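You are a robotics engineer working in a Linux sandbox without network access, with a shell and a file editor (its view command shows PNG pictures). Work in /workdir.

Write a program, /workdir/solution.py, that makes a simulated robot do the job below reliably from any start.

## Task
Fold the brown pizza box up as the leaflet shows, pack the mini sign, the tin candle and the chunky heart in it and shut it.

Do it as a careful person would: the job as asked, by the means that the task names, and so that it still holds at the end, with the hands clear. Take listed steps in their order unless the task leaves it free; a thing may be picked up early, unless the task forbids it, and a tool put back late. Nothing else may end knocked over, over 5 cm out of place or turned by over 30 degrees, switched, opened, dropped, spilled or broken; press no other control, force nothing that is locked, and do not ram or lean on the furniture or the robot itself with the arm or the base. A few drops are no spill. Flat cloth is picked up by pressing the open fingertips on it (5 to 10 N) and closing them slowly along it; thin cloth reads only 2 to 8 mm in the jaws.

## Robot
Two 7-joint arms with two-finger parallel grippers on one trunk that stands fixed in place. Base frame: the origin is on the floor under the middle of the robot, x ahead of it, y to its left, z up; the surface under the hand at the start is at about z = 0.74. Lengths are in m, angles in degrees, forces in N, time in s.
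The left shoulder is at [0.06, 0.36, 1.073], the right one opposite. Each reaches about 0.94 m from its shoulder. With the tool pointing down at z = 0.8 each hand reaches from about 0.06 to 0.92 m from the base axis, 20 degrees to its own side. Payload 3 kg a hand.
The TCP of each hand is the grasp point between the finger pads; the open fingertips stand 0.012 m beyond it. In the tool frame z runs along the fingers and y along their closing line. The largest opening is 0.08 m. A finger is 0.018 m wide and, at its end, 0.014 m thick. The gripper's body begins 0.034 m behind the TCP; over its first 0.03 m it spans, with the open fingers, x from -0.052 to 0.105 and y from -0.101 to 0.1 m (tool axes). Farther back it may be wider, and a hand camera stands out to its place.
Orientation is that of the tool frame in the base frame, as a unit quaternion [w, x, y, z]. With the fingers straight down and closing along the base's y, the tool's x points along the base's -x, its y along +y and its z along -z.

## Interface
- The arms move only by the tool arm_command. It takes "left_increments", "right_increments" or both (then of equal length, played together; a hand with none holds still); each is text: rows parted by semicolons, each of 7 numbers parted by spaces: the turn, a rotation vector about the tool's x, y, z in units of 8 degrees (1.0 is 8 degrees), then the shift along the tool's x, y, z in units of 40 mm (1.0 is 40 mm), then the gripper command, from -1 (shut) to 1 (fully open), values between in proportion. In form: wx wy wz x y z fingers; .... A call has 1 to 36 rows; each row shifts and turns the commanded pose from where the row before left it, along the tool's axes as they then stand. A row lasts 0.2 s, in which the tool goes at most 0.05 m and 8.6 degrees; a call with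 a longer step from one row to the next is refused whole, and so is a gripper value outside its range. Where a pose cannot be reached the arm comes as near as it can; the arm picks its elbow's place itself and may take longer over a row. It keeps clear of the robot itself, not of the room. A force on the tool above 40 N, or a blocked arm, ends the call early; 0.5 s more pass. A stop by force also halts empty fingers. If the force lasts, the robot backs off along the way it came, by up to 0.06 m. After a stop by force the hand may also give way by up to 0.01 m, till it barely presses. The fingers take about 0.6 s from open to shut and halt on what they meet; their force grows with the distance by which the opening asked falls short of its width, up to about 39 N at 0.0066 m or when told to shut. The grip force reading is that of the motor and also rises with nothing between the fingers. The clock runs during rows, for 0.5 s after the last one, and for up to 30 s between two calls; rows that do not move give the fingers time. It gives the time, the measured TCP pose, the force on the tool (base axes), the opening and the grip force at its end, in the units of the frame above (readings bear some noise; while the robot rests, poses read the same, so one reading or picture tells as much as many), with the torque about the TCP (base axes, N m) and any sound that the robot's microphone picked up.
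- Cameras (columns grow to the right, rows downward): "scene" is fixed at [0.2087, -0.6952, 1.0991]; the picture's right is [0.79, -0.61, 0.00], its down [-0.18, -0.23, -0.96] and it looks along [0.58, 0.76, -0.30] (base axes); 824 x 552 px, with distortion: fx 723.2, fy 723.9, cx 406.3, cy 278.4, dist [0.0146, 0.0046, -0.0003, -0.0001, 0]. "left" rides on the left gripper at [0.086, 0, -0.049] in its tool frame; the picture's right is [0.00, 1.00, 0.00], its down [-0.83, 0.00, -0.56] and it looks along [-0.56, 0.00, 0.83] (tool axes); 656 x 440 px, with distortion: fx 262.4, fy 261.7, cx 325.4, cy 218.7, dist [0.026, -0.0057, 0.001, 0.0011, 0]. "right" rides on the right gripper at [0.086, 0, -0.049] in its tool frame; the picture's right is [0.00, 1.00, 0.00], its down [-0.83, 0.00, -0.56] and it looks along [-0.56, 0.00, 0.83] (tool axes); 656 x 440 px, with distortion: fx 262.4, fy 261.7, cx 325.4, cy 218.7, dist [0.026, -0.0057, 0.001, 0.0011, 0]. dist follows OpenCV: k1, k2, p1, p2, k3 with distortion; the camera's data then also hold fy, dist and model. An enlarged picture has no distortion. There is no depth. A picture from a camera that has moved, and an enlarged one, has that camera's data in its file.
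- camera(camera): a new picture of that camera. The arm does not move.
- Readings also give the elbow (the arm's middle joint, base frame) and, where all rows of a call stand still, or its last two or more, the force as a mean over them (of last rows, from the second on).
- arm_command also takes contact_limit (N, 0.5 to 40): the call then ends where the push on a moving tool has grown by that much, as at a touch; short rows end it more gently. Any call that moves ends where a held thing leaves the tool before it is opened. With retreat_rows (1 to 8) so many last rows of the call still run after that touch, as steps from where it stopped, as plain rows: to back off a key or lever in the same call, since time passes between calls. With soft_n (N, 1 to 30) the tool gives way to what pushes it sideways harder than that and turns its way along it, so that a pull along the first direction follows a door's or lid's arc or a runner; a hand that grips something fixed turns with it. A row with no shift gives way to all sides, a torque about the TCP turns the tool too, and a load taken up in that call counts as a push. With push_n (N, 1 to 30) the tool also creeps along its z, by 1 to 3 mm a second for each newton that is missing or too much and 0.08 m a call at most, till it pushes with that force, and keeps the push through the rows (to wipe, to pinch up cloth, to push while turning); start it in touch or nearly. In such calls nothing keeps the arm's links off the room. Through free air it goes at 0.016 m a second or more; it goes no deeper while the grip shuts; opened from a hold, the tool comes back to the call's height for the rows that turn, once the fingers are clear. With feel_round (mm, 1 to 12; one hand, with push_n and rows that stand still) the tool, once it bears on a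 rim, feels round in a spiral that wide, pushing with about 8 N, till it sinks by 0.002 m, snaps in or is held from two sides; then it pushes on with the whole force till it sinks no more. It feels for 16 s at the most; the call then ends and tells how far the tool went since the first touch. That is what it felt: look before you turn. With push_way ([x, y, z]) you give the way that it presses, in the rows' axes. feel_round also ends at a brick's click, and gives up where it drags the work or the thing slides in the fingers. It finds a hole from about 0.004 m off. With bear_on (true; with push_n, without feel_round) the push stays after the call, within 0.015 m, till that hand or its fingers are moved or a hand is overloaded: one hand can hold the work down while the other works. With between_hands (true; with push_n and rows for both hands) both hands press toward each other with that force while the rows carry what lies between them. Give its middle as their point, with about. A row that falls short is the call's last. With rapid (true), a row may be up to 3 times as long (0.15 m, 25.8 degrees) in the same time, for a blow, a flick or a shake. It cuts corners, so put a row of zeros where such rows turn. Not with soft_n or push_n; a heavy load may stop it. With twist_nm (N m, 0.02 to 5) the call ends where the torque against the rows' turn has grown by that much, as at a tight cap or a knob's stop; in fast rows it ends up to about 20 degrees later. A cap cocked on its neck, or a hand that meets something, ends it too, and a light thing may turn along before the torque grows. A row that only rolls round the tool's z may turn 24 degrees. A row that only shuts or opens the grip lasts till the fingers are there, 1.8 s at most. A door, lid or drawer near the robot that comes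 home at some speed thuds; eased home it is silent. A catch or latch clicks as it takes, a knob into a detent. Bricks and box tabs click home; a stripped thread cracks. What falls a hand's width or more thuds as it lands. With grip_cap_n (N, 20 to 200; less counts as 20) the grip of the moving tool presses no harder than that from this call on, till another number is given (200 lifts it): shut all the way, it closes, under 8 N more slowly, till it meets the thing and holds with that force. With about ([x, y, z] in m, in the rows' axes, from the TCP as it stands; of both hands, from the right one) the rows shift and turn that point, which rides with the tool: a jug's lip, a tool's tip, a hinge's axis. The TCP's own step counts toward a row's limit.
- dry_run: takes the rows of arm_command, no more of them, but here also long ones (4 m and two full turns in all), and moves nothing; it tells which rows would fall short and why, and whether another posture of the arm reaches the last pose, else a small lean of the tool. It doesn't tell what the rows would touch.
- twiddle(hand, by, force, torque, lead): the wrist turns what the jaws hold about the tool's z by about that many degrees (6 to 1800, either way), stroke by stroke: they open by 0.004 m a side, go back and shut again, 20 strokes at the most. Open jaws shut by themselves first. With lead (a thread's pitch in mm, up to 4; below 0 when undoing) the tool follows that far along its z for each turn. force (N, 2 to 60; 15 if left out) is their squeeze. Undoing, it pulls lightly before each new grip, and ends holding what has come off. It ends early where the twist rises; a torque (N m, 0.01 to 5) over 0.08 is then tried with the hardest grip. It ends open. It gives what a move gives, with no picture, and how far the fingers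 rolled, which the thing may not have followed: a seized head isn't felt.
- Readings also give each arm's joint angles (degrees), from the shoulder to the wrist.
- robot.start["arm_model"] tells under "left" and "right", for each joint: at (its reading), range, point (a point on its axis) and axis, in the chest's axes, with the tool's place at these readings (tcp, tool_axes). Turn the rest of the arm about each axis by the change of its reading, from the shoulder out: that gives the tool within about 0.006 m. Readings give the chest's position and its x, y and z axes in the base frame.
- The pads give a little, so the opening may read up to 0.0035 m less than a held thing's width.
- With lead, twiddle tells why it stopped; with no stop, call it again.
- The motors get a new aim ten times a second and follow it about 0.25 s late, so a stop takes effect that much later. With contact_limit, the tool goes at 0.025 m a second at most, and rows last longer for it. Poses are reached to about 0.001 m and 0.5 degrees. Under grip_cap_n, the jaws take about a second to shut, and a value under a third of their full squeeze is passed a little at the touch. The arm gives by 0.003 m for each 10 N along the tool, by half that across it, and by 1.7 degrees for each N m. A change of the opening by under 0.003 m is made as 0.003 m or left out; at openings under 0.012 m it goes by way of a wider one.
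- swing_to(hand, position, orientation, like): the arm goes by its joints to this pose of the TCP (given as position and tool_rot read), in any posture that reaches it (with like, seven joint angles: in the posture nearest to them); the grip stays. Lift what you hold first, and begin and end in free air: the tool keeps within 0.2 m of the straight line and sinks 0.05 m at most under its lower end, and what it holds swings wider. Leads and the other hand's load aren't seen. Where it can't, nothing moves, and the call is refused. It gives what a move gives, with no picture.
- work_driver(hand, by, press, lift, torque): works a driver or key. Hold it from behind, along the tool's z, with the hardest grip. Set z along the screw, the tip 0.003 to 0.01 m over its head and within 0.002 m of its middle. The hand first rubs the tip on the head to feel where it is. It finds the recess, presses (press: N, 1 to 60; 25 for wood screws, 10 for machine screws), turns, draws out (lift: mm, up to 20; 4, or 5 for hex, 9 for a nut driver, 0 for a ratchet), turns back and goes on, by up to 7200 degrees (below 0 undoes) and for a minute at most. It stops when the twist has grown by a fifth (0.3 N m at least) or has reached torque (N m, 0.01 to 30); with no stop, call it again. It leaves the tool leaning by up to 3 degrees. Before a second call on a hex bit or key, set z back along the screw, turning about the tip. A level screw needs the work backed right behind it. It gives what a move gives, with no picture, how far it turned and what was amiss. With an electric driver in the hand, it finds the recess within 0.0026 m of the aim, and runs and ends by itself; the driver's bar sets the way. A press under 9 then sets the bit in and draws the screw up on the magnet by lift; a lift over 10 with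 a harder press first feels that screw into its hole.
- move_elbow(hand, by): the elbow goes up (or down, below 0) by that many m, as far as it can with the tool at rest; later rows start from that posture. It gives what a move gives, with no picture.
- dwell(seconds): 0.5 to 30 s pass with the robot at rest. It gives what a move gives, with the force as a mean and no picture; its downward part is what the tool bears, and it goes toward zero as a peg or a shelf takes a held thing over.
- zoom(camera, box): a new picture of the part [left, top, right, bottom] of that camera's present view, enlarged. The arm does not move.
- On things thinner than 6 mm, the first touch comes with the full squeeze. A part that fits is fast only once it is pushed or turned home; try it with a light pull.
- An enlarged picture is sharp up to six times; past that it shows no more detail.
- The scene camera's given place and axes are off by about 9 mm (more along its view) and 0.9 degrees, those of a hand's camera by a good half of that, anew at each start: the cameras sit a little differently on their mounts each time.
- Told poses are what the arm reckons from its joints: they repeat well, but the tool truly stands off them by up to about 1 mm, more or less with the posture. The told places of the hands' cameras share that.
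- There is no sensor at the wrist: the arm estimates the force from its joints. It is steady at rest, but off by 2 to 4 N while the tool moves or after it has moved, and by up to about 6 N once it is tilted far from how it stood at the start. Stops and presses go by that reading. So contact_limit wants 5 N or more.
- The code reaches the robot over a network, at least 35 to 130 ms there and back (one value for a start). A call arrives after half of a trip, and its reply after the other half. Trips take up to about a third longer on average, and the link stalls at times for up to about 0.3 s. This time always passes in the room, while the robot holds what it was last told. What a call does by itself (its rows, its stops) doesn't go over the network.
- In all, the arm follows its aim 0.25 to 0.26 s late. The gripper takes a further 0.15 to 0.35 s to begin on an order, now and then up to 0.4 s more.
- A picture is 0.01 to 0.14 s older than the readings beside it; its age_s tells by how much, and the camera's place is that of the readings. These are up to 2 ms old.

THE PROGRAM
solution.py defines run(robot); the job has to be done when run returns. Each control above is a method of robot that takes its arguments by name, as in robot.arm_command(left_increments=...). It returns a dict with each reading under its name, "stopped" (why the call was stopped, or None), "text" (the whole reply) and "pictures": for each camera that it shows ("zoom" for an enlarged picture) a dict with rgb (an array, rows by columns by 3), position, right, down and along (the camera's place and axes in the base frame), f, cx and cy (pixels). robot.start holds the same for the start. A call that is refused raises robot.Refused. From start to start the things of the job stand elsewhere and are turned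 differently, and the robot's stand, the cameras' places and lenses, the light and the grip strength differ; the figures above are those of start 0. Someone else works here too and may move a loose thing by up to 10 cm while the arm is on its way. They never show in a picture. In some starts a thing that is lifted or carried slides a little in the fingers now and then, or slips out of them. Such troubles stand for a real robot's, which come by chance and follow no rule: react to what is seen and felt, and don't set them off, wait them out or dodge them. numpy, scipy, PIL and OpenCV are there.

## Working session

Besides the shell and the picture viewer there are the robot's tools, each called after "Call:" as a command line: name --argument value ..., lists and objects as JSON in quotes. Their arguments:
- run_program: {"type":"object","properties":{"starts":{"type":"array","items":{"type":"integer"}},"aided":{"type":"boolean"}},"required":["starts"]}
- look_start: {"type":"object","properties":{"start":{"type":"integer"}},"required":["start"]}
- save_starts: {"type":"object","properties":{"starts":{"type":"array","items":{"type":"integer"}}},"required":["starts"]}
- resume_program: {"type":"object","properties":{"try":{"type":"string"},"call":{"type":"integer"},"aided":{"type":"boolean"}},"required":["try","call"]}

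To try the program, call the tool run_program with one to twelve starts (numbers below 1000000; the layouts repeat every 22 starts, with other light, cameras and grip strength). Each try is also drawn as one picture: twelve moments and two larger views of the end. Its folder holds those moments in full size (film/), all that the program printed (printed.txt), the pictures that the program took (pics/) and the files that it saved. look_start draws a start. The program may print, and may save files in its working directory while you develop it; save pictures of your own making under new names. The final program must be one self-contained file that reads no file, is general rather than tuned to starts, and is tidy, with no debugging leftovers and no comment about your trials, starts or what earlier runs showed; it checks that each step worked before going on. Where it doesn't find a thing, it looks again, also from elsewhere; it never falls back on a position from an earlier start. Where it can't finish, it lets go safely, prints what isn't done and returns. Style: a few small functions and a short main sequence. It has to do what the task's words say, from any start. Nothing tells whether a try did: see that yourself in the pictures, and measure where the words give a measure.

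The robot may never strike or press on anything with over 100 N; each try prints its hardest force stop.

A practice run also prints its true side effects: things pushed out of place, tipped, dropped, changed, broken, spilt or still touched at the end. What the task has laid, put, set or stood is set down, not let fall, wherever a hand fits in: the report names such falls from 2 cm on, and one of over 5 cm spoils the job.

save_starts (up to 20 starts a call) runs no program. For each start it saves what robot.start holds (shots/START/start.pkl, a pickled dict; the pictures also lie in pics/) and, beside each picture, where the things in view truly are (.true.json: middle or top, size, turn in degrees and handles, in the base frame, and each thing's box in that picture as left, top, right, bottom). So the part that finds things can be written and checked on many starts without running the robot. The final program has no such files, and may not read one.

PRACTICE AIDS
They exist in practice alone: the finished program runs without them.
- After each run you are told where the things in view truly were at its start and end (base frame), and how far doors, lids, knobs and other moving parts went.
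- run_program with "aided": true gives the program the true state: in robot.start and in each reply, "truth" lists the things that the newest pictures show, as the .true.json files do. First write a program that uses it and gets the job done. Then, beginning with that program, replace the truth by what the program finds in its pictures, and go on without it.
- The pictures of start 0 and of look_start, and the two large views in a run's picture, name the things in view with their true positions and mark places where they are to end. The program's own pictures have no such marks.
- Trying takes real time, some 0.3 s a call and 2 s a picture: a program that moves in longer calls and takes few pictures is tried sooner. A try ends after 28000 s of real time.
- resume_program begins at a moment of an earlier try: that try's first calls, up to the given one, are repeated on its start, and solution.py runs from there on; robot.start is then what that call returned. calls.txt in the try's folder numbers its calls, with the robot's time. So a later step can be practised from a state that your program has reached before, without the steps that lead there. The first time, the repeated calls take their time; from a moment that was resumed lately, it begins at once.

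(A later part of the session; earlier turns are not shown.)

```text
truly, parts that move: brown pizza box inner wall turns from 90 (shut) to 0 (open) degrees: 0 at the start, 0 to 118.7 on the way, 95 at the end; brown pizza box wall top turns from 90 (shut) to 0 (open) degrees: -0 at the start, -0 to 89.4 on the way, 84.1 at the end; brown pizza box front wall turns from 90 (shut) to 0 (open) degrees: -0 at the start, -0 to 91.8 on the way, 89.4 at the end; brown pizza box right front ear turns from 90 (shut) to 0 (open) degrees: -0 at the start, -75.2 to 99.8 on the way, 89.6 at the end; brown pizza box right lid wing turns from 90 (shut) to 0 (open) degrees: 0 at the start, 0 to 99.9 on the way, 87.7 at the end; brown pizza box left front ear turns from 90 (shut) to 0 (open) degrees: -0 at the start, -75.7 to 101.2 on the way, 89.6 at the end; brown pizza box right back ear turns from 90 (shut) to 0 (open) degrees: 0 at the start, -75.2 to 90 on the way, 90 at the end; brown pizza box lid turns from 90 (shut) to 0 (open) degrees: 0 at the start, -1.3 to 91.8 on the way, 91.8 at the end

start 122: the program ran to its end; ended at 954 s after 424 calls; force stops 1, the hardest at 40 N; side effects: none; picture: runs/166_start122/film.png
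truly, at the start (base frame, m): brown pizza box middle [0.659, -0.011, 0.741], turned -162.0 degrees; mini sign middle [0.594, -0.384, 0.751], turned 166.0 degrees; brown pizza box inside top [0.659, -0.013, 0.743], turned -162.0 degrees; tin candle middle [0.584, -0.283, 0.756], turned 114.0 degrees; chunky heart middle [0.773, 0.315, 0.75], turned 115.0 degrees; brown pizza box inner wall middle [0.607, 0.151, 0.741], turned to 0.0 degrees (shut 90.0, open 0.0); brown pizza box wall top middle [0.615, 0.125, 0.741], turned to -0.0 degrees (shut 90.0, open 0.0); brown pizza box front wall middle [0.623, 0.099, 0.741], turned to -0.0 degrees (shut 90.0, open 0.0); brown pizza box left front ear middle [0.728, 0.134, 0.741], turned to -0.0 degrees (shut 90.0, open 0.0); brown pizza box right front ear middle [0.518, 0.067, 0.741], turned to -0.0 degrees (shut 90.0, open 0.0); brown pizza box right lid wing middle [0.632, -0.261, 0.741], turned to 0.0 degrees (shut 90.0, open 0.0); brown pizza box right back ear middle [0.588, -0.155, 0.741], turned to 0.0 degrees (shut 90.0, open 0.0); brown pizza box left side middle [0.764, 0.022, 0.741], turned to 0.0 degrees (shut 90.0, open 0.0); brown pizza box right side middle [0.553, -0.045, 0.741], turned to 0.0 degrees (shut 90.0, open 0.0); brown pizza box back wall middle [0.694, -0.122, 0.741], turned to -0.0 degrees (shut 90.0, open 0.0); brown pizza box lid middle [0.727, -0.227, 0.741], turned to 0.0 degrees (shut 90.0, open 0.0)
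truly, at the end (base frame, m): brown pizza box middle [0.587, 0.012, 0.741], turned 119.0 degrees; brown pizza box lid middle [0.584, 0.009, 0.786], turned to 91.7 degrees (shut 90.0, open 0.0); brown pizza box wall top middle [0.665, 0.055, 0.79], turned to 85.3 degrees (shut 90.0, open 0.0); brown pizza box right lid wing middle [0.545, 0.083, 0.767], turned to 87.7 degrees (shut 90.0, open 0.0); brown pizza box right side middle [0.545, 0.087, 0.766], turned to 89.4 degrees (shut 90.0, open 0.0); brown pizza box left lid wing middle [0.626, -0.061, 0.767], turned to 87.7 degrees (shut 90.0, open 0.0); brown pizza box left side middle [0.63, -0.064, 0.766], turned to 89.4 degrees (shut 90.0, open 0.0); brown pizza box inner wall middle [0.661, 0.053, 0.766], turned to 93.8 degrees (shut 90.0, open 0.0); brown pizza box lid flap middle [0.657, 0.051, 0.763], turned to 94.3 degrees (shut 90.0, open 0.0); brown pizza box front wall middle [0.667, 0.057, 0.766], turned to 89.4 degrees (shut 90.0, open 0.0); brown pizza box right back ear middle [0.481, 0.02, 0.766], turned to 90.0 degrees (shut 90.0, open 0.0); brown pizza box left back ear middle [0.54, -0.084, 0.766], turned to 90.0 degrees (shut 90.0, open 0.0); brown pizza box back wall middle [0.508, -0.033, 0.766], turned to 90.5 degrees (shut 90.0, open 0.0); box leaflet middle [0.988, -0.123, 0.873], turned -89.0 degrees
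truly, parts that move: brown pizza box inner wall turns from 90 (shut) to 0 (open) degrees: 0 at the start, 0 to 112.7 on the way, 93.8 at the end; brown pizza box wall top turns from 90 (shut) to 0 (open) degrees: -0 at the start, -0 to 89.1 on the way, 85.3 at the end; brown pizza box front wall turns from 90 (shut) to 0 (open) degrees: -0 at the start, -0 to 91.3 on the way, 89.4 at the end; brown pizza box left front ear turns from 90 (shut) to 0 (open) degrees: -0 at the start, -76.3 to 97.6 on the way, 89.6 at the end; brown pizza box right front ear turns from 90 (shut) to 0 (open) degrees: -0 at the start, -75.4 to 99.5 on the way, 89.6 at the end; brown pizza box right lid wing turns from 90 (shut) to 0 (open) degrees: 0 at the start, 0 to 96.4 on the way, 87.7 at the end; brown pizza box right back ear turns from 90 (shut) to 0 (open) degrees: 0 at the start, -75.3 to 90 on the way, 90 at the end; brown pizza box left side turns from 90 (shut) to 0 (open) degrees: 0 at the start, 0 to 160.3 on the way, 89.4 at the end
The mini sign slipped from the fingers; looking for it again.

start 133: the program ran to its end; ended at 953 s after 404 calls; force stops 0; side effects: none; picture: runs/166_start133/film.png
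truly, at the start (base frame, m): brown pizza box middle [0.655, 0.013, 0.741], turned 151.0 degrees; mini sign middle [0.562, -0.413, 0.751], turned 77.0 degrees; brown pizza box inside top [0.655, 0.011, 0.743], turned 151.0 degrees; tin candle middle [0.686, -0.427, 0.756], turned 11.0 degrees; chunky heart middle [0.795, 0.261, 0.75], turned -158.0 degrees; brown pizza box right side middle [0.559, 0.067, 0.741], turned to 0.0 degrees (shut 90.0, open 0.0); brown pizza box right back ear middle [0.503, -0.033, 0.741], turned to 0.0 degrees (shut 90.0, open 0.0); brown pizza box right front ear middle [0.617, 0.169, 0.741], turned to -0.0 degrees (shut 90.0, open 0.0); brown pizza box lid flap middle [0.492, -0.277, 0.741], turned to 0.0 degrees (shut 90.0, open 0.0); brown pizza box left lid wing middle [0.63, -0.237, 0.741], turned to 0.0 degrees (shut 90.0, open 0.0); brown pizza box back wall middle [0.598, -0.088, 0.741], turned to -0.0 degrees (shut 90.0, open 0.0); brown pizza box lid middle [0.544, -0.184, 0.741], turned to -0.0 degrees (shut 90.0, open 0.0); brown pizza box right lid wing middle [0.455, -0.138, 0.741], turned to 0.0 degrees (shut 90.0, open 0.0); brown pizza box front wall middle [0.712, 0.114, 0.741], turned to -0.0 degrees (shut 90.0, open 0.0); brown pizza box wall top middle [0.726, 0.138, 0.741], turned to -0.0 degrees (shut 90.0, open 0.0); brown pizza box inner wall middle [0.739, 0.161, 0.741], turned to 0.0 degrees (shut 90.0, open 0.0)
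truly, at the end (base frame, m): brown pizza box middle [0.606, 0.017, 0.741], turned 123.0 degrees; brown pizza box inside top [0.604, 0.016, 0.743], turned 123.0 degrees; brown pizza box lid middle [0.602, 0.015, 0.786], turned to 91.7 degrees (shut 90.0, open 0.0); brown pizza box wall top middle [0.68, 0.066, 0.79], turned to 81.6 degrees (shut 90.0, open 0.0); brown pizza box right lid wing middle [0.558, 0.085, 0.767], turned to 87.7 degrees (shut 90.0, open 0.0); brown pizza box right side middle [0.558, 0.09, 0.766], turned to 89.4 degrees (shut 90.0, open 0.0); brown pizza box left lid wing middle [0.649, -0.053, 0.767], turned to 87.8 degrees (shut 90.0, open 0.0); brown pizza box left side middle [0.653, -0.055, 0.766], turned to 89.4 degrees (shut 90.0, open 0.0); brown pizza box inner wall middle [0.676, 0.064, 0.767], turned to 97.5 degrees (shut 90.0, open 0.0); brown pizza box lid flap middle [0.672, 0.061, 0.763], turned to 93.5 degrees (shut 90.0, open 0.0); brown pizza box front wall middle [0.682, 0.068, 0.766], turned to 89.5 degrees (shut 90.0, open 0.0); brown pizza box back wall middle [0.529, -0.033, 0.766], turned to 90.5 degrees (shut 90.0, open 0.0); box leaflet middle [0.993, -0.02, 0.873], turned -80.0 degrees
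truly, parts that move: brown pizza box right side turns from 90 (shut) to 0 (open) degrees: 0 at the start, 0 to 159.6 on the way, 89.4 at the end; brown pizza box right back ear turns from 90 (shut) to 0 (open) degrees: 0 at the start, -73.9 to 90 on the way, 90 at the end; brown pizza box right front ear turns from 90 (shut) to 0 (open) degrees: -0 at the start, -74 to 99.4 on the way, 89.6 at the end; brown pizza box lid flap turns from 90 (shut) to 0 (open) degrees: 0 at the start, 0 to 172 on the way, 93.5 at the end; brown pizza box left lid wing turns from 90 (shut) to 0 (open) degrees: 0 at the start, 0 to 103.9 on the way, 87.8 at the end; brown pizza box back wall turns from 90 (shut) to 0 (open) degrees: -0 at the start, -1.1 to 90.5 on the way, 90.5 at the end; brown pizza box lid turns from 90 (shut) to 0 (open) degrees: -0 at the start, -1 to 91.7 on the way, 91.7 at the end; brown pizza box right lid wing turns from 90 (shut) to 0 (open) degrees: 0 at the start, -0.7 to 92.1 on the way, 87.7 at the end

start 137: the program ran to its end; ended at 874 s after 380 calls; force stops 0; side effects: none; picture: runs/166_start137/film.png
truly, at the start (base frame, m): brown pizza box middle [0.674, -0.013, 0.741], turned -171.0 degrees; mini sign middle [0.636, -0.451, 0.751], turned -148.0 degrees; brown pizza box inside top [0.674, -0.015, 0.743], turned -171.0 degrees; tin candle middle [0.804, -0.434, 0.756], turned -43.0 degrees; chunky heart middle [0.719, 0.238, 0.75], turned 158.0 degrees; brown pizza box right lid wing middle [0.609, -0.255, 0.741], turned to 0.0 degrees (shut 90.0, open 0.0); brown pizza box right front ear middle [0.546, 0.086, 0.741], turned to -0.0 degrees (shut 90.0, open 0.0); brown pizza box right back ear middle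 [0.582, -0.144, 0.741], turned to 0.0 degrees (shut 90.0, open 0.0); brown pizza box wall top middle [0.652, 0.128, 0.741], turned to -0.0 degrees (shut 90.0, open 0.0); brown pizza box inner wall middle [0.648, 0.155, 0.741], turned to 0.0 degrees (shut 90.0, open 0.0); brown pizza box front wall middle [0.656, 0.101, 0.741], turned to -0.0 degrees (shut 90.0, open 0.0); brown pizza box lid middle [0.708, -0.237, 0.741], turned to 0.0 degrees (shut 90.0, open 0.0); brown pizza box lid flap middle [0.725, -0.342, 0.741], turned to 0.0 degrees (shut 90.0, open 0.0); brown pizza box right side middle [0.564, -0.03, 0.741], turned to -0.0 degrees (shut 90.0, open 0.0); brown pizza box back wall middle [0.691, -0.128, 0.741], turned to -0.0 degrees (shut 90.0, open 0.0); brown pizza box left front ear middle [0.765, 0.12, 0.741], turned to -0.0 degrees (shut 90.0, open 0.0)
truly, at the end (base frame, m): brown pizza box middle [0.634, 0.044, 0.741], turned 121.0 degrees; brown pizza box inside top [0.632, 0.043, 0.743], turned 121.0 degrees; brown pizza box lid middle [0.63, 0.042, 0.786], turned to 91.7 degrees (shut 90.0, open 0.0); brown pizza box wall top middle [0.71, 0.089, 0.79], turned to 85.8 degrees (shut 90.0, open 0.0); brown pizza box right lid wing middle [0.59, 0.114, 0.767], turned to 87.8 degrees (shut 90.0, open 0.0); brown pizza box right side middle [0.59, 0.118, 0.766], turned to 89.4 degrees (shut 90.0, open 0.0); brown pizza box left lid wing middle [0.674, -0.028, 0.767], turned to 87.8 degrees (shut 90.0, open 0.0); brown pizza box left side middle [0.678, -0.031, 0.766], turned to 89.4 degrees (shut 90.0, open 0.0); brown pizza box inner wall middle [0.707, 0.087, 0.766], turned to 93.3 degrees (shut 90.0, open 0.0); brown pizza box lid flap middle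 [0.702, 0.084, 0.763], turned to 94.2 degrees (shut 90.0, open 0.0); brown pizza box front wall middle [0.713, 0.091, 0.766], turned to 89.4 degrees (shut 90.0, open 0.0); brown pizza box back wall middle [0.555, -0.003, 0.766], turned to 90.5 degrees (shut 90.0, open 0.0); box leaflet middle [0.984, -0.027, 0.873], turned -89.0 degrees
truly, parts that move: brown pizza box right lid wing turns from 90 (shut) to 0 (open) degrees: 0 at the start, 0 to 94 on the way, 87.8 at the end; brown pizza box right front ear turns from 90 (shut) to 0 (open) degrees: -0 at the start, -72.8 to 100.1 on the way, 89.6 at the end; brown pizza box right back ear turns from 90 (shut) to 0 (open) degrees: 0 at the start, -72.8 to 90 on the way, 90 at the end; brown pizza box wall top turns from 90 (shut) to 0 (open) degrees: -0 at the start, -0 to 89.3 on the way, 85.8 at the end; brown pizza box inner wall turns from 90 (shut) to 0 (open) degrees: 0 at the start, 0 to 109.7 on the way, 93.3 at the end; brown pizza box front wall turns from 90 (shut) to 0 (open) degrees: -0 at the start, -0.2 to 90.9 on the way, 89.4 at the end; brown pizza box lid turns from 90 (shut) to 0 (open) degrees: 0 at the start, -1.3 to 91.7 on the way, 91.7 at the end; brown pizza box lid flap turns from 90 (shut) to 0 (open) degrees: 0 at the start, 0 to 172 on the way, 94.2 at the end

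start 138: the program ran to its end; ended at 871 s after 381 calls; force stops 0; side effects: none; picture: runs/166_start138/film.png
truly, at the start (base frame, m): brown pizza box middle [0.574, 0.095, 0.741], turned -177.0 degrees; mini sign middle [0.618, -0.327, 0.751], turned -92.0 degrees; brown pizza box inside top [0.574, 0.094, 0.743], turned -177.0 degrees; tin candle middle [0.844, -0.317, 0.756], turned -105.0 degrees; chunky heart middle [0.659, 0.348, 0.75], turned 83.0 degrees; brown pizza box right lid wing middle [0.486, -0.139, 0.741], turned to 0.0 degrees (shut 90.0, open 0.0); brown pizza box front wall middle [0.567, 0.211, 0.741], turned to -0.0 degrees (shut 90.0, open 0.0); brown pizza box lid flap middle [0.593, -0.236, 0.741], turned to 0.0 degrees (shut 90.0, open 0.0); brown pizza box left front ear middle [0.678, 0.219, 0.741], turned to -0.0 degrees (shut 90.0, open 0.0); brown pizza box wall top middle [0.566, 0.238, 0.741], turned to -0.0 degrees (shut 90.0, open 0.0); brown pizza box inner wall middle [0.564, 0.265, 0.741], turned to 0.0 degrees (shut 90.0, open 0.0); brown pizza box lid middle [0.587, -0.131, 0.741], turned to 0.0 degrees (shut 90.0, open 0.0); brown pizza box left side middle [0.684, 0.102, 0.741], turned to 0.0 degrees (shut 90.0, open 0.0); brown pizza box right front ear middle [0.457, 0.206, 0.741], turned to -0.0 degrees (shut 90.0, open 0.0); brown pizza box right back ear middle [0.47, -0.026, 0.741], turned to 0.0 degrees (shut 90.0, open 0.0); brown pizza box right side middle [0.463, 0.089, 0.741], turned to -0.0 degrees (shut 90.0, open 0.0)
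truly, at the end (base frame, m): brown pizza box middle [0.529, -0.028, 0.741], turned 121.0 degrees; brown pizza box lid middle [0.526, -0.03, 0.786], turned to 91.7 degrees (shut 90.0, open 0.0); brown pizza box wall top middle [0.606, 0.017, 0.79], turned to 84.8 degrees (shut 90.0, open 0.0); brown pizza box right lid wing middle [0.486, 0.042, 0.767], turned to 87.7 degrees (shut 90.0, open 0.0); brown pizza box right side middle [0.485, 0.047, 0.766], turned to 89.4 degrees (shut 90.0, open 0.0); brown pizza box left lid wing middle [0.57, -0.1, 0.767], turned to 87.7 degrees (shut 90.0, open 0.0); brown pizza box left side middle [0.574, -0.102, 0.766], turned to 89.4 degrees (shut 90.0, open 0.0); brown pizza box inner wall middle [0.602, 0.015, 0.766], turned to 94.3 degrees (shut 90.0, open 0.0); brown pizza box lid flap middle [0.598, 0.013, 0.763], turned to 93.8 degrees (shut 90.0, open 0.0); brown pizza box front wall middle [0.609, 0.019, 0.766], turned to 89.4 degrees (shut 90.0, open 0.0); brown pizza box back wall middle [0.451, -0.074, 0.766], turned to 90.5 degrees (shut 90.0, open 0.0); box leaflet middle [0.935, -0.007, 0.873], turned -84.0 degrees; tea towel middle [0.608, -0.557, 0.757], its own corners [[0.734, -0.555, 0.742], [0.639, -0.547, 0.741], [0.485, -0.625, 0.741], [0.557, -0.516, 0.755]], 19% lying open
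truly, parts that move: brown pizza box right lid wing turns from 90 (shut) to 0 (open) degrees: 0 at the start, 0 to 96 on the way, 87.7 at the end; brown pizza box front wall turns from 90 (shut) to 0 (open) degrees: -0 at the start, -0 to 91.3 on the way, 89.4 at the end; brown pizza box lid flap turns from 90 (shut) to 0 (open) degrees: 0 at the start, 0 to 172 on the way, 93.8 at the end; brown pizza box left front ear turns from 90 (shut) to 0 (open) degrees: -0 at the start, -76.7 to 97.5 on the way, 89.6 at the end; brown pizza box wall top turns from 90 (shut) to 0 (open) degrees: -0 at the start, -0 to 89.1 on the way, 84.8 at the end; brown pizza box inner wall turns from 90 (shut) to 0 (open) degrees: 0 at the start, 0 to 114.4 on the way, 94.3 at the end; brown pizza box lid turns from 90 (shut) to 0 (open) degrees: 0 at the start, -1.3 to 91.7 on the way, 91.7 at the end; brown pizza box left side turns from 90 (shut) to 0 (open) degrees: 0 at the start, 0 to 160.5 on the way, 89.4 at the end

start 139: the program ran to its end; ended at 928 s after 394 calls; force stops 0; side effects: none; picture: runs/166_start139/film.png
truly, at the start (base frame, m): brown pizza box middle [0.677, 0.002, 0.741], turned -175.0 degrees; mini sign middle [0.704, -0.484, 0.751], turned -45.0 degrees; brown pizza box inside top [0.677, 0.0, 0.743], turned -175.0 degrees; tin candle middle [0.903, -0.381, 0.756], turned -3.0 degrees; chunky heart middle [0.797, 0.251, 0.75], turned -23.0 degrees; brown pizza box right front ear middle [0.557, 0.109, 0.741], turned to -0.0 degrees (shut 90.0, open 0.0); brown pizza box front wall middle [0.667, 0.117, 0.741], turned to -0.0 degrees (shut 90.0, open 0.0); brown pizza box wall top middle [0.665, 0.145, 0.741], turned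 to -0.0 degrees (shut 90.0, open 0.0); brown pizza box inner wall middle [0.662, 0.171, 0.741], turned to 0.0 degrees (shut 90.0, open 0.0); brown pizza box right side middle [0.567, -0.008, 0.741], turned to 0.0 degrees (shut 90.0, open 0.0); brown pizza box right lid wing middle [0.597, -0.235, 0.741], turned to 0.0 degrees (shut 90.0, open 0.0); brown pizza box left front ear middle [0.777, 0.129, 0.741], turned to -0.0 degrees (shut 90.0, open 0.0); brown pizza box left side middle [0.788, 0.012, 0.741], turned to 0.0 degrees (shut 90.0, open 0.0); brown pizza box right back ear middle [0.577, -0.123, 0.741], turned to 0.0 degrees (shut 90.0, open 0.0); brown pizza box lid flap middle [0.707, -0.329, 0.741], turned to 0.0 degrees (shut 90.0, open 0.0); brown pizza box back wall middle [0.688, -0.113, 0.741], turned to -0.0 degrees (shut 90.0, open 0.0)
truly, at the end (base frame, m): brown pizza box middle [0.636, 0.047, 0.741], turned 121.0 degrees; brown pizza box inside top [0.634, 0.046, 0.743], turned 121.0 degrees; brown pizza box lid middle [0.632, 0.044, 0.786], turned to 91.7 degrees (shut 90.0, open 0.0); brown pizza box wall top middle [0.712, 0.092, 0.79], turned to 87.8 degrees (shut 90.0, open 0.0); brown pizza box right lid wing middle [0.591, 0.116, 0.767], turned to 87.7 degrees (shut 90.0, open 0.0); brown pizza box right side middle [0.591, 0.121, 0.766], turned to 89.4 degrees (shut 90.0, open 0.0); brown pizza box left lid wing middle [0.676, -0.026, 0.767], turned to 87.7 degrees (shut 90.0, open 0.0); brown pizza box left side middle [0.68, -0.028, 0.766], turned to 89.4 degrees (shut 90.0, open 0.0); brown pizza box inner wall middle [0.708, 0.09, 0.766], turned to 91.3 degrees (shut 90.0, open 0.0); brown pizza box lid flap middle [0.704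, 0.087, 0.763], turned to 94.3 degrees (shut 90.0, open 0.0); brown pizza box front wall middle [0.714, 0.094, 0.766], turned to 89.4 degrees (shut 90.0, open 0.0); brown pizza box back wall middle [0.557, 0.0, 0.766], turned to 90.5 degrees (shut 90.0, open 0.0); box leaflet middle [1.041, 0.049, 0.873], turned -98.0 degrees
truly, parts that move: brown pizza box right front ear turns from 90 (shut) to 0 (open) degrees: -0 at the start, -74.4 to 99.5 on the way, 89.6 at the end; brown pizza box front wall turns from 90 (shut) to 0 (open) degrees: -0 at the start, -0 to 92 on the way, 89.4 at the end; brown pizza box wall top turns from 90 (shut) to 0 (open) degrees: -0 at the start, -0 to 90.7 on the way, 87.8 at the end; brown pizza box inner wall turns from 90 (shut) to 0 (open) degrees: 0 at the start, 0 to 108 on the way, 91.3 at the end; brown pizza box right side turns from 90 (shut) to 0 (open) degrees: 0 at the start, -0.1 to 159.8 on the way, 89.4 at the end; brown pizza box right lid wing turns from 90 (shut) to 0 (open) degrees: 0 at the start, 0 to 96.8 on the way, 87.7 at the end; brown pizza box left front ear turns from 90 (shut) to 0 (open) degrees: -0 at the start, -74.4 to 102.8 on the way, 89.6 at the end; brown pizza box left side turns from 90 (shut) to 0 (open) degrees: 0 at the start, 0 to 159.8 on the way, 89.4 at the end

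start 145: the program ran to its end; ended at 1020 s after 441 calls; force stops 0; side effects: none; picture: runs/166_start145/film.png
truly, at the start (base frame, m): brown pizza box middle [0.676, 0.015, 0.741], turned 149.0 degrees; mini sign middle [0.7, -0.331, 0.751], turned -66.0 degrees; brown pizza box inside top [0.675, 0.014, 0.743], turned 149.0 degrees; tin candle middle [0.948, -0.296, 0.756], turned -77.0 degrees; chunky heart middle [0.757, 0.307, 0.75], turned -155.0 degrees; brown pizza box lid flap middle [0.504, -0.269, 0.741], turned to 0.0 degrees (shut 90.0, open 0.0); brown pizza box lid middle [0.559, -0.178, 0.741], turned to 0.0 degrees (shut 90.0, open 0.0); brown pizza box left lid wing middle [0.643, -0.233, 0.741], turned to 0.0 degrees (shut 90.0, open 0.0); brown pizza box right lid wing middle [0.471, -0.129, 0.741], turned to 0.0 degrees (shut 90.0, open 0.0); brown pizza box right side middle [0.582, 0.073, 0.741], turned to 0.0 degrees (shut 90.0, open 0.0); brown pizza box right front ear middle [0.643, 0.173, 0.741], turned to -0.0 degrees (shut 90.0, open 0.0); brown pizza box right back ear middle [0.522, -0.026, 0.741], turned to 0.0 degrees (shut 90.0, open 0.0); brown pizza box back wall middle [0.616, -0.084, 0.741], turned to -0.0 degrees (shut 90.0, open 0.0); brown pizza box left back ear middle [0.711, -0.141, 0.741], turned to 0.0 degrees (shut 90.0, open 0.0); brown pizza box front wall middle [0.736, 0.114, 0.741], turned to -0.0 degrees (shut 90.0, open 0.0); brown pizza box wall top middle [0.751, 0.137, 0.741], turned to -0.0 degrees (shut 90.0, open 0.0)
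truly, at the end (base frame, m): brown pizza box middle [0.586, 0.012, 0.741], turned 119.0 degrees; brown pizza box lid middle [0.582, 0.009, 0.786], turned to 91.7 degrees (shut 90.0, open 0.0); brown pizza box wall top middle [0.663, 0.055, 0.79], turned to 83.4 degrees (shut 90.0, open 0.0); brown pizza box right lid wing middle [0.544, 0.083, 0.767], turned to 87.7 degrees (shut 90.0, open 0.0); brown pizza box right side middle [0.544, 0.087, 0.766], turned to 89.4 degrees (shut 90.0, open 0.0); brown pizza box left lid wing middle [0.625, -0.062, 0.767], turned to 87.7 degrees (shut 90.0, open 0.0); brown pizza box left side middle [0.629, -0.064, 0.766], turned to 89.4 degrees (shut 90.0, open 0.0); brown pizza box inner wall middle [0.66, 0.053, 0.767], turned to 95.7 degrees (shut 90.0, open 0.0); brown pizza box lid flap middle [0.656, 0.051, 0.763], turned to 93.8 degrees (shut 90.0, open 0.0); brown pizza box front wall middle [0.666, 0.057, 0.766], turned to 89.4 degrees (shut 90.0, open 0.0); brown pizza box left back ear middle [0.539, -0.084, 0.766], turned to 90.0 degrees (shut 90.0, open 0.0); brown pizza box back wall middle [0.507, -0.033, 0.766], turned to 90.5 degrees (shut 90.0, open 0.0); box leaflet middle [1.022, 0.035, 0.873], turned -91.0 degrees
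truly, parts that move: brown pizza box lid flap turns from 90 (shut) to 0 (open) degrees: 0 at the start, 0 to 172 on the way, 93.8 at the end; brown pizza box lid turns from 90 (shut) to 0 (open) degrees: 0 at the start, -0.8 to 91.7 on the way, 91.7 at the end; brown pizza box left lid wing turns from 90 (shut) to 0 (open) degrees: 0 at the start, 0 to 100.6 on the way, 87.7 at the end; brown pizza box right lid wing turns from 90 (shut) to 0 (open) degrees: 0 at the start, -0.4 to 91.5 on the way, 87.7 at the end; brown pizza box right side turns from 90 (shut) to 0 (open) degrees: 0 at the start, 0 to 159.4 on the way, 89.4 at the end; brown pizza box right front ear turns from 90 (shut) to 0 (open) degrees: -0 at the start, -73.4 to 100.5 on the way, 89.6 at the end; brown pizza box right back ear turns from 90 (shut) to 0 (open) degrees: 0 at the start, -73.3 to 90 on the way, 90 at the end; brown pizza box back wall turns from 90 (shut) to 0 (open) degrees: -0 at the start, -1 to 90.5 on the way, 90.5 at the end

start 153: the program ran to its end; ended at 896 s after 407 calls; force stops 0; side effects: none; picture: runs/166_start153/film.png
truly, at the start (base frame, m): brown pizza box middle [0.665, 0.054, 0.741], turned -176.0 degrees; mini sign middle [0.921, -0.336, 0.751], turned -136.0 degrees; brown pizza box inside top [0.666, 0.052, 0.743], turned -176.0 degrees; tin candle middle [0.696, -0.377, 0.756], turned -150.0 degrees; chunky heart middle [0.674, 0.33, 0.75], turned 87.0 degrees; brown pizza box wall top middle [0.654, 0.197, 0.741], turned to -0.0 degrees (shut 90.0, open 0.0); brown pizza box front wall middle [0.657, 0.169, 0.741], turned to -0.0 degrees (shut 90.0, open 0.0); brown pizza box inner wall middle [0.652, 0.223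, 0.741], turned to 0.0 degrees (shut 90.0, open 0.0); brown pizza box right front ear middle [0.546, 0.162, 0.741], turned to -0.0 degrees (shut 90.0, open 0.0); brown pizza box right lid wing middle [0.583, -0.183, 0.741], turned to 0.0 degrees (shut 90.0, open 0.0); brown pizza box left front ear middle [0.767, 0.179, 0.741], turned to -0.0 degrees (shut 90.0, open 0.0); brown pizza box right side middle [0.555, 0.045, 0.741], turned to -0.0 degrees (shut 90.0, open 0.0); brown pizza box right back ear middle [0.564, -0.07, 0.741], turned to 0.0 degrees (shut 90.0, open 0.0); brown pizza box left side middle [0.776, 0.062, 0.741], turned to 0.0 degrees (shut 90.0, open 0.0); brown pizza box lid middle [0.683, -0.172, 0.741], turned to 0.0 degrees (shut 90.0, open 0.0); brown pizza box lid flap middle [0.691, -0.277, 0.741], turned to 0.0 degrees (shut 90.0, open 0.0)
truly, at the end (base frame, m): brown pizza box middle [0.634, 0.046, 0.741], turned 121.0 degrees; brown pizza box inside top [0.632, 0.046, 0.743], turned 121.0 degrees; brown pizza box lid middle [0.63, 0.044, 0.786], turned to 91.7 degrees (shut 90.0, open 0.0); brown pizza box wall top middle [0.71, 0.092, 0.79], turned to 88.5 degrees (shut 90.0, open 0.0); brown pizza box right lid wing middle [0.589, 0.116, 0.767], turned to 87.7 degrees (shut 90.0, open 0.0); brown pizza box right side middle [0.589, 0.121, 0.766], turned to 89.4 degrees (shut 90.0, open 0.0); brown pizza box left lid wing middle [0.675, -0.025, 0.767], turned to 87.7 degrees (shut 90.0, open 0.0); brown pizza box left side middle [0.678, -0.028, 0.766], turned to 89.4 degrees (shut 90.0, open 0.0); brown pizza box inner wall middle [0.706, 0.09, 0.766], turned to 90.7 degrees (shut 90.0, open 0.0); brown pizza box lid flap middle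 [0.702, 0.088, 0.763], turned to 94.3 degrees (shut 90.0, open 0.0); brown pizza box front wall middle [0.712, 0.094, 0.766], turned to 89.4 degrees (shut 90.0, open 0.0); brown pizza box right back ear middle [0.527, 0.052, 0.766], turned to 90.0 degrees (shut 90.0, open 0.0); brown pizza box back wall middle [0.555, -0.001, 0.766], turned to 90.5 degrees (shut 90.0, open 0.0); box leaflet middle [1.03, -0.05, 0.873], turned -95.0 degrees
truly, parts that move: brown pizza box wall top turns from 90 (shut) to 0 (open) degrees: -0 at the start, -0 to 91 on the way, 88.5 at the end; brown pizza box front wall turns from 90 (shut) to 0 (open) degrees: -0 at the start, -0 to 92 on the way, 89.4 at the end; brown pizza box inner wall turns from 90 (shut) to 0 (open) degrees: 0 at the start, 0 to 109.8 on the way, 90.7 at the end; brown pizza box right front ear turns from 90 (shut) to 0 (open) degrees: -0 at the start, -73 to 101.2 on the way, 89.6 at the end; brown pizza box right lid wing turns from 90 (shut) to 0 (open) degrees: 0 at the start, 0 to 91.9 on the way, 87.7 at the end; brown pizza box left front ear turns from 90 (shut) to 0 (open) degrees: -0 at the start, -74.9 to 102.6 on the way, 89.6 at the end; brown pizza box right side turns from 90 (shut) to 0 (open) degrees: -0 at the start, -0 to 159.3 on the way, 89.4 at the end; brown pizza box right back ear turns from 90 (shut) to 0 (open) degrees: 0 at the start, -72.9 to 90 on the way, 90 at the end
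```

```bash
cd /workdir && python3 dev/sm.py 166; cat dev/tr.py
```

```text
166_start110 {8 sign right G h 181 0 0 r69} low-0.1 d@23 su@34 FITFAIL@44 AGAIN:square_up@44 ffs@53 bb ERR@78[-1.  -2.9  0.3] fns@78 ERR@93[-0.8 -3.   0.2] ffe@93 ERR@109[-0.2 -2.8  0.1] cf@109 bbb ERR@138[-0.6 -3.2  0. ] rf@138 ERR@165[ 0.1 -2.9 -0. ] fbe@165 ERR@181[-1.3 -3.   0.4] ffw@181 bbb ERR@211[-1.7 -3.   0.4] fnw@211 ERR@225[-1.8 -2.9  0.2] ff@225 bb ll@249 rb@264 st@279 {295 sign right G h 181 0 0 r65} low-0.1 {314 candle right G h 240 0 0 r80} low1.4 {333 heart left G h 90 0 10 r168} low6.5 tw@350 ANG@365:fw=41(87) pl@365 | END  lid=92(92) bw=89() flap=94(94) fw=88(88) nw=83(88) 
166_start114 {8 candle right G h 240 0 0 r42} low-0.1 d@23 su@35 ffs@45 bb fns@70 ffe@85 cf@101 bbb rf@130 fbe@155 ffw@172 bb fnw@195 ff@209 bb ll@233 rb@248 st@262 {278 sign right G h 207 0 0 r23} low0.6 {297 candle right G h 240 0 0 r105} low-0.5 {316 heart left G h 177 0 0 r63} low-0.5 tw@334 pl@349 | END  lid=90(92) bw=91() flap=94(95) fw=88(88) nw=88(88) 
166_start121 {8 sign right G h 294 0 0 r219} low0.6 {25 heart left G h 44 0 0 r172} low-0.1 d@40 su@51 d@61 su@72 ffs@82 bb fns@107 ffe@122 cf@138 bbb rf@167 fbe@194 ffw@210 bb fnw@233 ff@247 bb ll@271 rb@286 st@300 {316 sign right G h 294 0 0 r141} low-0.3 {335 candle right G h 195 -24 0 r83} low0.0 {355 candle right G h 240 0 0 r161} low-0.7 {374 heart left G h 204 0 0 r154} low-0.5 tw@392 ANG@407:fw=42(87) pl@407 | END  lid=94(92) bw=86() flap=94(95) fw=87(88) nw=88(88) 
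166_start122 {8 candle right G h 240 0 0 r41} low-0.7 {25 heart left G h 116 0 0 r220} low-0.1 d@40 su@51 [56 row 21 (left hand):  passed its limit at 40 N ] AGAIN:square_up@62 ffs@71 bbb fns@103 ffe@118 cf@134 bbb rf@163 fbe@187 ffw@203 bbb fnw@233 ff@247 bb ll@271 rb@286 st@300 {316 sign right G h 165 0 0 r113} [323 row 4 (right hand): held thing left tool] search@331 {336 sign right G h 165 0 0 r114} low5.4 {355 candle right G h 240 0 0 r96} low1.1 {374 heart left G h 118 0 0 r139} low0.2 tw@391 ANG@406:fw=40(87) pl@406 | END  lid=88(92) bw=90() flap=94(94) fw=87(88) nw=88(88) The mini sign slipped from the fingers; looking for it again.
166_start133 {9 heart left G h 204 0 0 r26} low0.2 d@24 su@35 d@46 su@57 ffs@67 bb fns@92 ffe@107 cf@123 bbb rf@152 fbe@179 ffw@195 bb fnw@218 ff@232 bb ll@256 rb@271 st@285 {301 sign right G h 256 0 0 r23} low-0.4 {320 candle right G h 240 0 0 r222} low-1.3 {339 heart left G h 204 0 0 r42} low0.3 tw@357 AGAIN:tuck_wings@372 ANG@387:fw=40(87) pl@387 | END  lid=90(92) bw=90() flap=94(94) fw=88(88) nw=89(88) 
166_start137 {8 heart left G h 158 0 0 r138} {18 heart left G h 158 0 0 r137} {23 heart left G h 146 0 0 r59} low-1.0 d@39 su@50 ffs@59 bb fns@84 ffe@99 cf@115 bbb rf@144 fbe@169 ffw@186 bb fnw@209 ff@223 bb ll@247 rb@262 st@276 {292 sign right G h 212 0 0 r92} low0.3 {311 candle right G h 240 0 0 r168} low0.3 {330 heart left G h 166 0 0 r46} low-0.4 tw@347 pl@362 | END  lid=90(92) bw=89() flap=94(94) fw=88(88) nw=88(88) 
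166_start138 {8 sign right G h 267 0 0 r105} low-0.6 d@23 su@34 ffs@45 bbb fns@77 ffe@92 cf@108 bbb rf@137 ANG@164:wt=108(88) fbe@164 ffw@180 bbb fnw@210 ff@224 bb ll@248 rb@263 st@277 {293 sign right G h 267 0 0 r66} low0.3 {312 candle right G h 240 0 0 r54} low0.6 {331 heart left G h 82 0 0 r135} low0.2 tw@348 ANG@363:fw=41(87) pl@363 | END  lid=93(92) bw=91() flap=94(94) fw=85(88) nw=86(88) 
166_start139 {8 heart left G h 153 0 0 r138} low0.4 d@23 su@34 ffs@43 bb fns@68 ffe@83 cf@99 bbb rf@128 ANG@161:iw=0(89) fbe@161 ffw@177 bb fnw@200 ff@215 bb ll@240 rb@255 st@269 {285 sign right G h 316 0 0 r97} low-0.3 {305 candle right G h 210 -24 0 r148} low-2.1 {325 candle right G h 240 0 0 r195} low0.1 {344 heart left G h 153 0 0 r104} low-0.7 tw@361 ANG@376:fw=41(87) pl@376 | END  lid=89(92) bw=90() flap=94(94) fw=88(88) nw=88(88) 
166_start145 {8 sign right G h 294 0 0 r123} low0.0 {25 heart left G h 204 0 0 r127} low0.3 d@40 su@51 d@62 su@74 ffs@84 bb fns@109 ffe@124 cf@140 bbb rf@169 ANG@195:iw=0(92) fbe@195 ffw@212 bb fnw@235 ff@249 bb ll@273 rb@288 st@302 {318 sign right G h 273 0 0 r113} low-0.3 {337 candle right T h 360 45 0 r39} {350 candle right G h 210 -16 0 r95} low-1.2 {371 candle right G h 240 0 0 r125} low0.8 {390 heart left G h 207 0 0 r99} low-0.2 tw@408 ERR@423[ 5.2  2.9 -0.2] ANG@423:fw=43(87) pl@423 | END  lid=92(92) bw=91() flap=94(94) fw=88(88) nw=84(88) 
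166_start153 {8 heart left G h 87 0 0 r231} low0.3 d@23 su@34 ffs@43 bb fns@68 ffe@83 cf@99 bbb rf@128 fbe@162 ffw@178 bb fnw@201 ff@215 bb ll@239 rb@254 search@269 st@269 {286 sign right T h 204 -28 0 r55} {299 sign right G h 224 -8 0 r71} low0.0 {319 sign right G h 222 0 0 r73} low-0.3 {338 candle right G h 240 0 0 r117} low1.1 {357 heart left G h 68 0 0 r147} low-0.7 tw@374 pl@389 | END  lid=90(92) bw=92() flap=94(94) fw=88(88) nw=88(88) 
import sys,pickle,numpy as np
np.set_printoptions(precision=0,suppress=True,linewidth=220)
def load(run):
    f=open('/workdir/runs/%s/trace.pkl'%run,'rb'); out=[]
    while 1:
        try: out.append(pickle.load(f))
        except EOFError: return out
if __name__=='__main__':
  a,b=int(sys.argv[2]),int(sys.argv[3]); v=sys.argv[4] if len(sys.argv)>4 else ''
  for n,where,kw,r in load(sys.argv[1]):
    if a<=n<=b:
        hs=''.join(h[0] for h in ('left','right') if h+'_increments' in kw)
        print(n,' '.join(where.split()[-2:]),hs,max([len(x.split(';')) for k,x in kw.items() if 'incr' in k]+[0]),[k for k in kw if 'incr' not in k],
              *['%s %s F%s w%.0f'%(h[0].upper(),np.array(r[h+'_position'])*1000-(0,0,740),np.array(r[h+'_wrist_force']),r[h+'_width']*1000) for h in ('left','right')], (r['stopped'] or '')[:130])
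        if 'j' in v: print('     ',*[np.array(r[h+'_joint angles']) for h in ('left','right')])
        if 't' in v: print(r['text'])
```

```bash
cd /workdir && python3 dev/tr.py 166_start122 50 68 j | cut -c1-260; grep -n "" runs/166_start122/log.txt | sed -n 1,30p | cut -c1-200 | grep -i "look\|square\|drag\|STOP"; echo; python3 dev/tr.py 166_start133 355 390 | cut -c1-220; tail -8 runs/166_start133/log.txt | cut -c1-200
```

```text
52 align:1407 stand_back:702 lr 7 [] L [659. 430. 273.] F[ 1. -1. -1.] w80 R [ 660. -370.  272.] F[-1. -1.  1.] w80 
      [  8.  13. -15. 111.   4.  56. -99.] [ -6.  12.   6. 112.  -2.  56. -90.]
53 stand_back:705 swing:234  0 ['hand', 'position', 'orientation', 'like'] L [660. 430. 272.] F[-0. -1. -1.] w80 R [ 660. -370.  272.] F[ 0. -1.  0.] w80 
      [-15.  13.   9. 110.  -3.  57. -95.] [ -6.  12.   6. 112.  -2.  56. -90.]
54 enter:260 _g:1566 l 20 [] L [424. 234.  20.] F[-0.  0.  0.] w0 R [ 660. -370.  272.] F[ 1. -0.  0.] w80 
      [ 10.  20.   7. 154.  -5.   8.  40.] [ -6.  12.   6. 112.  -2.  56. -90.]
55 enter:260 _g:1566 r 15 [] L [424. 234.  20.] F[-0.  1. -0.] w0 R [775. -90.  20.] F[ 0. -1.  1.] w0 
      [ 10.  20.   6. 154.  -5.   8.  40.] [22. 62. -1. 67.  2. 47.  2.]
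56 align:1407 square_up:1387 lr 25 [] L [497. 271.  13.] F[ 1. -1.  1.] w2 R [ 737. -135.   13.] F[ 0. -1.  0.] w0 stopped in row 21 (left hand): the force on the tool passed its limit at 40 N (the readings are from after the stop); the commande
      [  1.  26.   8. 143. -10.  14.  21.] [24. 54. -6. 86.  7. 38. 12.]
57 jaws:241 _g:1566 l 5 [] L [497. 271.  13.] F[ 1. -0.  1.] w26 R [ 737. -135.   14.] F[ 1. -1. -0.] w0 
      [  1.  26.   8. 143. -10.  14.  21.] [24. 54. -6. 86.  7. 38. 12.]
58 leave:264 _g:1566 l 6 [] L [497. 271. 130.] F[-1. -0. -0.] w26 R [ 737. -135.   14.] F[ 2. -0. -0.] w0 
      [ -3.   6.  14. 146.  -1.  31.  15.] [24. 54. -6. 86.  7. 38. 12.]
59 leave:264 _g:1566 r 6 [] L [497. 271. 130.] F[-1. -1. -0.] w26 R [ 738. -134.  130.] F[ 0. -0.  1.] w0 
      [ -3.   6.  14. 146.  -1.  31.  15.] [24. 41. -7. 89.  5. 47. 13.]
60 _fresh:1548 views:625 lr 16 [] L [611. 260. 242.] F[ 0. -0.  0.] w80 R [ 610. -190.  242.] F[ 1. -0.  0.] w80 
      [ -2.   8.  13. 122.  -2.  50. -78.] [ 12.  10.   5. 119.  -1.  50. -72.]
63 align:1407 stand_back:702 lr 6 [] L [661. 430. 272.] F[-0. -0. -0.] w80 R [ 660. -370.  272.] F[-1. -0.  1.] w80 
      [-12.  13.   6. 110.  -2.  57. -96.] [  1.  12.  -2. 112.   1.  56. -92.]
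64 enter:260 _g:1566 l 18 [] L [492. 269.  20.] F[ 1. -0.  0.] w0 R [ 660. -370.  272.] F[-0. -0. -0.] w80 
      [  9.  24.   2. 144.  -0.  16.  14.] [  1.  12.  -2. 112.   1.  56. -92.]
65 enter:260 _g:1566 r 17 [] L [492. 269.  21.] F[ 1. -1.  1.] w0 R [ 744. -136.   21.] F[-1.  0.  0.] w0 
      [  9.  24.   2. 144.  -0.  16.  14.] [ 26.  54. -10.  84.  11.  39.  10.]
66 align:1407 square_up:1387 lr 11 [] L [506. 273.  33.] F[0. 1. 1.] w0 R [ 735. -142.   33.] F[-1. -0.  1.] w0 
      [  8.  23.   2. 142.  -1.  18.  12.] [ 27.  51. -11.  88.  12.  38.  12.]
67 leave:264 _g:1566 l 5 [] L [505. 274. 131.] F[ 1.  0. -1.] w0 R [ 735. -142.   33.] F[ 0. -0.  1.] w0 
      [  8.   6.   3. 144.   0.  32.  10.] [ 27.  51. -11.  88.  12.  38.  12.]
68 leave:264 _g:1566 r 5 [] L [505. 273. 131.] F[ 1. -0. -1.] w0 R [ 735. -142.  131.] F[ 1. -0.  1.] w0 
      [  8.   7.   3. 144.   0.  32.  11.] [ 29.  41. -14.  91.  11.  47.  12.]
17:40/67s drag
18:51/100s  look [570.3  96.7  18.1] err [0.4 0.7 0.2] 
19:51/100s square_up
20:56/119s   STOP stopped in row 21 (left hand): the force on the tool passed its limit at 40 N (the readings are from after the stop); the commanded pose is now the me 
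21:62/130s  look [596.1  98.5   2.5] err [ 0.3  0.7 -0.1] 
22:62/130s square_up
23:71/151s  look [600.7  97.7   0.2] err [0.6 0.5 0.3] 

355 _fresh:1548 views:625 lr 15 [] L [560.  75. 252.] F[ 0.  1. -0.] w80 R [ 636. -158.  251.] F[ 0. -1.  1.] w80 
358 fold:1420 stand_back:702 lr 11 [] L [660. 430. 270.] F[ 1.  1. -0.] w80 R [ 660. -370.  272.] F[1. 0. 1.] w80 
359 stand_back:705 swing:234  0 ['hand', 'position', 'orientation', 'like'] L [660. 430. 272.] F[ 1. -1.  0.] w80 R [ 660. -370.  272.] F[ 1. -0.  2.] w80 
360 stand_back:705 swing:234  0 ['hand', 'position', 'orientation', 'like'] L [660. 430. 272.] F[1. 1. 0.] w80 R [ 660. -370.  272.] F[-0.  0.  1.] w80 
361 tuck_wings:1327 swing:234  0 ['hand', 'position', 'orientation', 'like'] L [661. 429. 272.] F[ 0.  0. -1.] w80 R [ 661. -370.  272.] F[-1. -1.  2.] w80 
362 tuck_wings:1331 _g:1566 l 18 [] L [312.  38. 148.] F[ 2. -2.  0.] w0 R [ 660. -370.  272.] F[-1.  0.  1.] w80 
363 tuck_wings:1331 _g:1566 r 12 [] L [311.  39. 148.] F[ 0. -1. -0.] w0 R [ 475. -240.  147.] F[ 1. -0. -2.] w0 
364 fold:1420 tuck_wings:1337 lr 36 [] L [511.  82. 156.] F[-4.  5.  1.] w0 R [612. -90. 154.] F[ 2. -4. -2.] w0 
365 fold:1420 tuck_wings:1337 lr 17 [] L [538. 131.  74.] F[ 1. -2. -1.] w0 R [669. -91.  73.] F[-1.  2. -1.] w0 
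366 leave:264 _g:1566 l 3 [] L [518. 166.  74.] F[ 1. -0.  0.] w0 R [669. -90.  73.] F[-2.  1. -1.] w0 
367 leave:264 _g:1566 l 4 [] L [518. 166. 130.] F[ 0. -0. -0.] w0 R [669. -90.  74.] F[-1.  0. -2.] w0 
368 leave:264 _g:1566 r 3 [] L [518. 166. 130.] F[ 0. -0. -0.] w0 R [ 688. -125.   74.] F[ 0. -2. -0.] w0 
369 leave:264 _g:1566 r 4 [] L [518. 166. 130.] F[ 1.  0. -1.] w0 R [ 688. -125.  130.] F[ 1.  1. -3.] w0 
370 _fresh:1548 views:625 lr 9 [] L [559.  75. 252.] F[-1.  1.  0.] w80 R [ 638. -158.  252.] F[ 2.  1. -1.] w80 
373 fold:1420 stand_back:702 lr 11 [] L [658. 430. 272.] F[1. 1. 0.] w80 R [ 660. -371.  271.] F[ 1. -2.  0.] w80 
374 stand_back:705 swing:234  0 ['hand', 'position', 'orientation', 'like'] L [660. 430. 272.] F[-0.  1.  0.] w80 R [ 660. -371.  272.] F[ 0. -3.  1.] w80 
375 stand_back:705 swing:234  0 ['hand', 'position', 'orientation', 'like'] L [660. 430. 272.] F[-0.  1. -1.] w80 R [ 660. -370.  272.] F[-1. -3. -0.] w80 
376 tuck_wings:1327 swing:234  0 ['hand', 'position', 'orientation', 'like'] L [660. 430. 272.] F[ 1. -0. -0.] w80 R [ 660. -370.  272.] F[-0. -2.  1.] w80 
377 tuck_wings:1331 _g:1566 l 17 [] L [329.  37. 141.] F[ 0. -0.  2.] w0 R [ 660. -369.  272.] F[ 1. -2.  0.] w80 
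378 tuck_wings:1331 _g:1566 r 12 [] L [329.  37. 141.] F[-0.  0. -0.] w0 R [ 497. -235.  142.] F[-1. -0. -2.] w0 
379 fold:1420 tuck_wings:1337 lr 36 [] L [534.  91. 155.] F[-2.  5.  1.] w0 R [639. -79. 156.] F[ 4. -5. -1.] w0 
380 fold:1420 tuck_wings:1337 lr 17 [] L [560. 141.  74.] F[ 1. -0.  0.] w0 R [694. -77.  74.] F[-2. -0. -2.] w0 
381 leave:264 _g:1566 l 3 [] L [539. 174.  74.] F[1. 0. 0.] w0 R [694. -76.  74.] F[-0.  0. -2.] w0 
382 leave:264 _g:1566 l 4 [] L [539. 175. 130.] F[ 1. -0. -1.] w0 R [694. -77.  74.] F[-0.  0. -2.] w0 
383 leave:264 _g:1566 r 3 [] L [539. 175. 130.] F[ 1. -0. -1.] w0 R [ 715. -111.   74.] F[ 1.  0. -2.] w0 
384 leave:264 _g:1566 r 4 [] L [539. 175. 130.] F[ 1. -0. -1.] w0 R [ 715. -111.  129.] F[-0.  1. -1.] w0 
385 _fresh:1548 views:625 lr 9 [] L [581.  86. 252.] F[-1.  1. -1.] w80 R [ 664. -144.  253.] F[2. 1. 1.] w80 
388 fold:1420 stand_back:702 lr 10 [] L [659. 429. 272.] F[ 1.  3. -0.] w80 R [ 659. -369.  274.] F[-1.  1. -0.] w80 
389 stand_back:705 swing:234  0 ['hand', 'position', 'orientation', 'like'] L [659. 429. 272.] F[ 1.  1. -1.] w80 R [ 660. -370.  272.] F[ 0. -0.  2.] w80 
390 press_lid:1348 _g:1566 r 11 [] L [660. 429. 272.] F[ 1. -0. -0.] w80 R [615.  -0. 121.] F[1. 0. 0.] w0 
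354/833s   sight chunky heart True [544.4 -40.8  33. ] err [-5.6  0.2  1. ]
357/837s  look [577.5   4.9 -59.9] err [-1.2 -0.1 -0. ] 
357/837s tuck_wings
372/877s  look [600.2  16.  -58.4] err [-0.4 -0.3 -0.2] lid=18(16) bw=31() fw=55(56) nw=48(49)
372/877s tuck_wings
387/916s  look [603.7  16.4 -57.4] err [-0.7  0.1 -0.6] lid=74(73) bw=89() fw=40(87) nw=89(87)
387/916s press_lid
402/949s  look [604.1  17.7 -57.3] err [-1.5  0.2 -0.6] lid=90(92) bw=90() flap=94(94) fw=88(88) nw=89(88)
```

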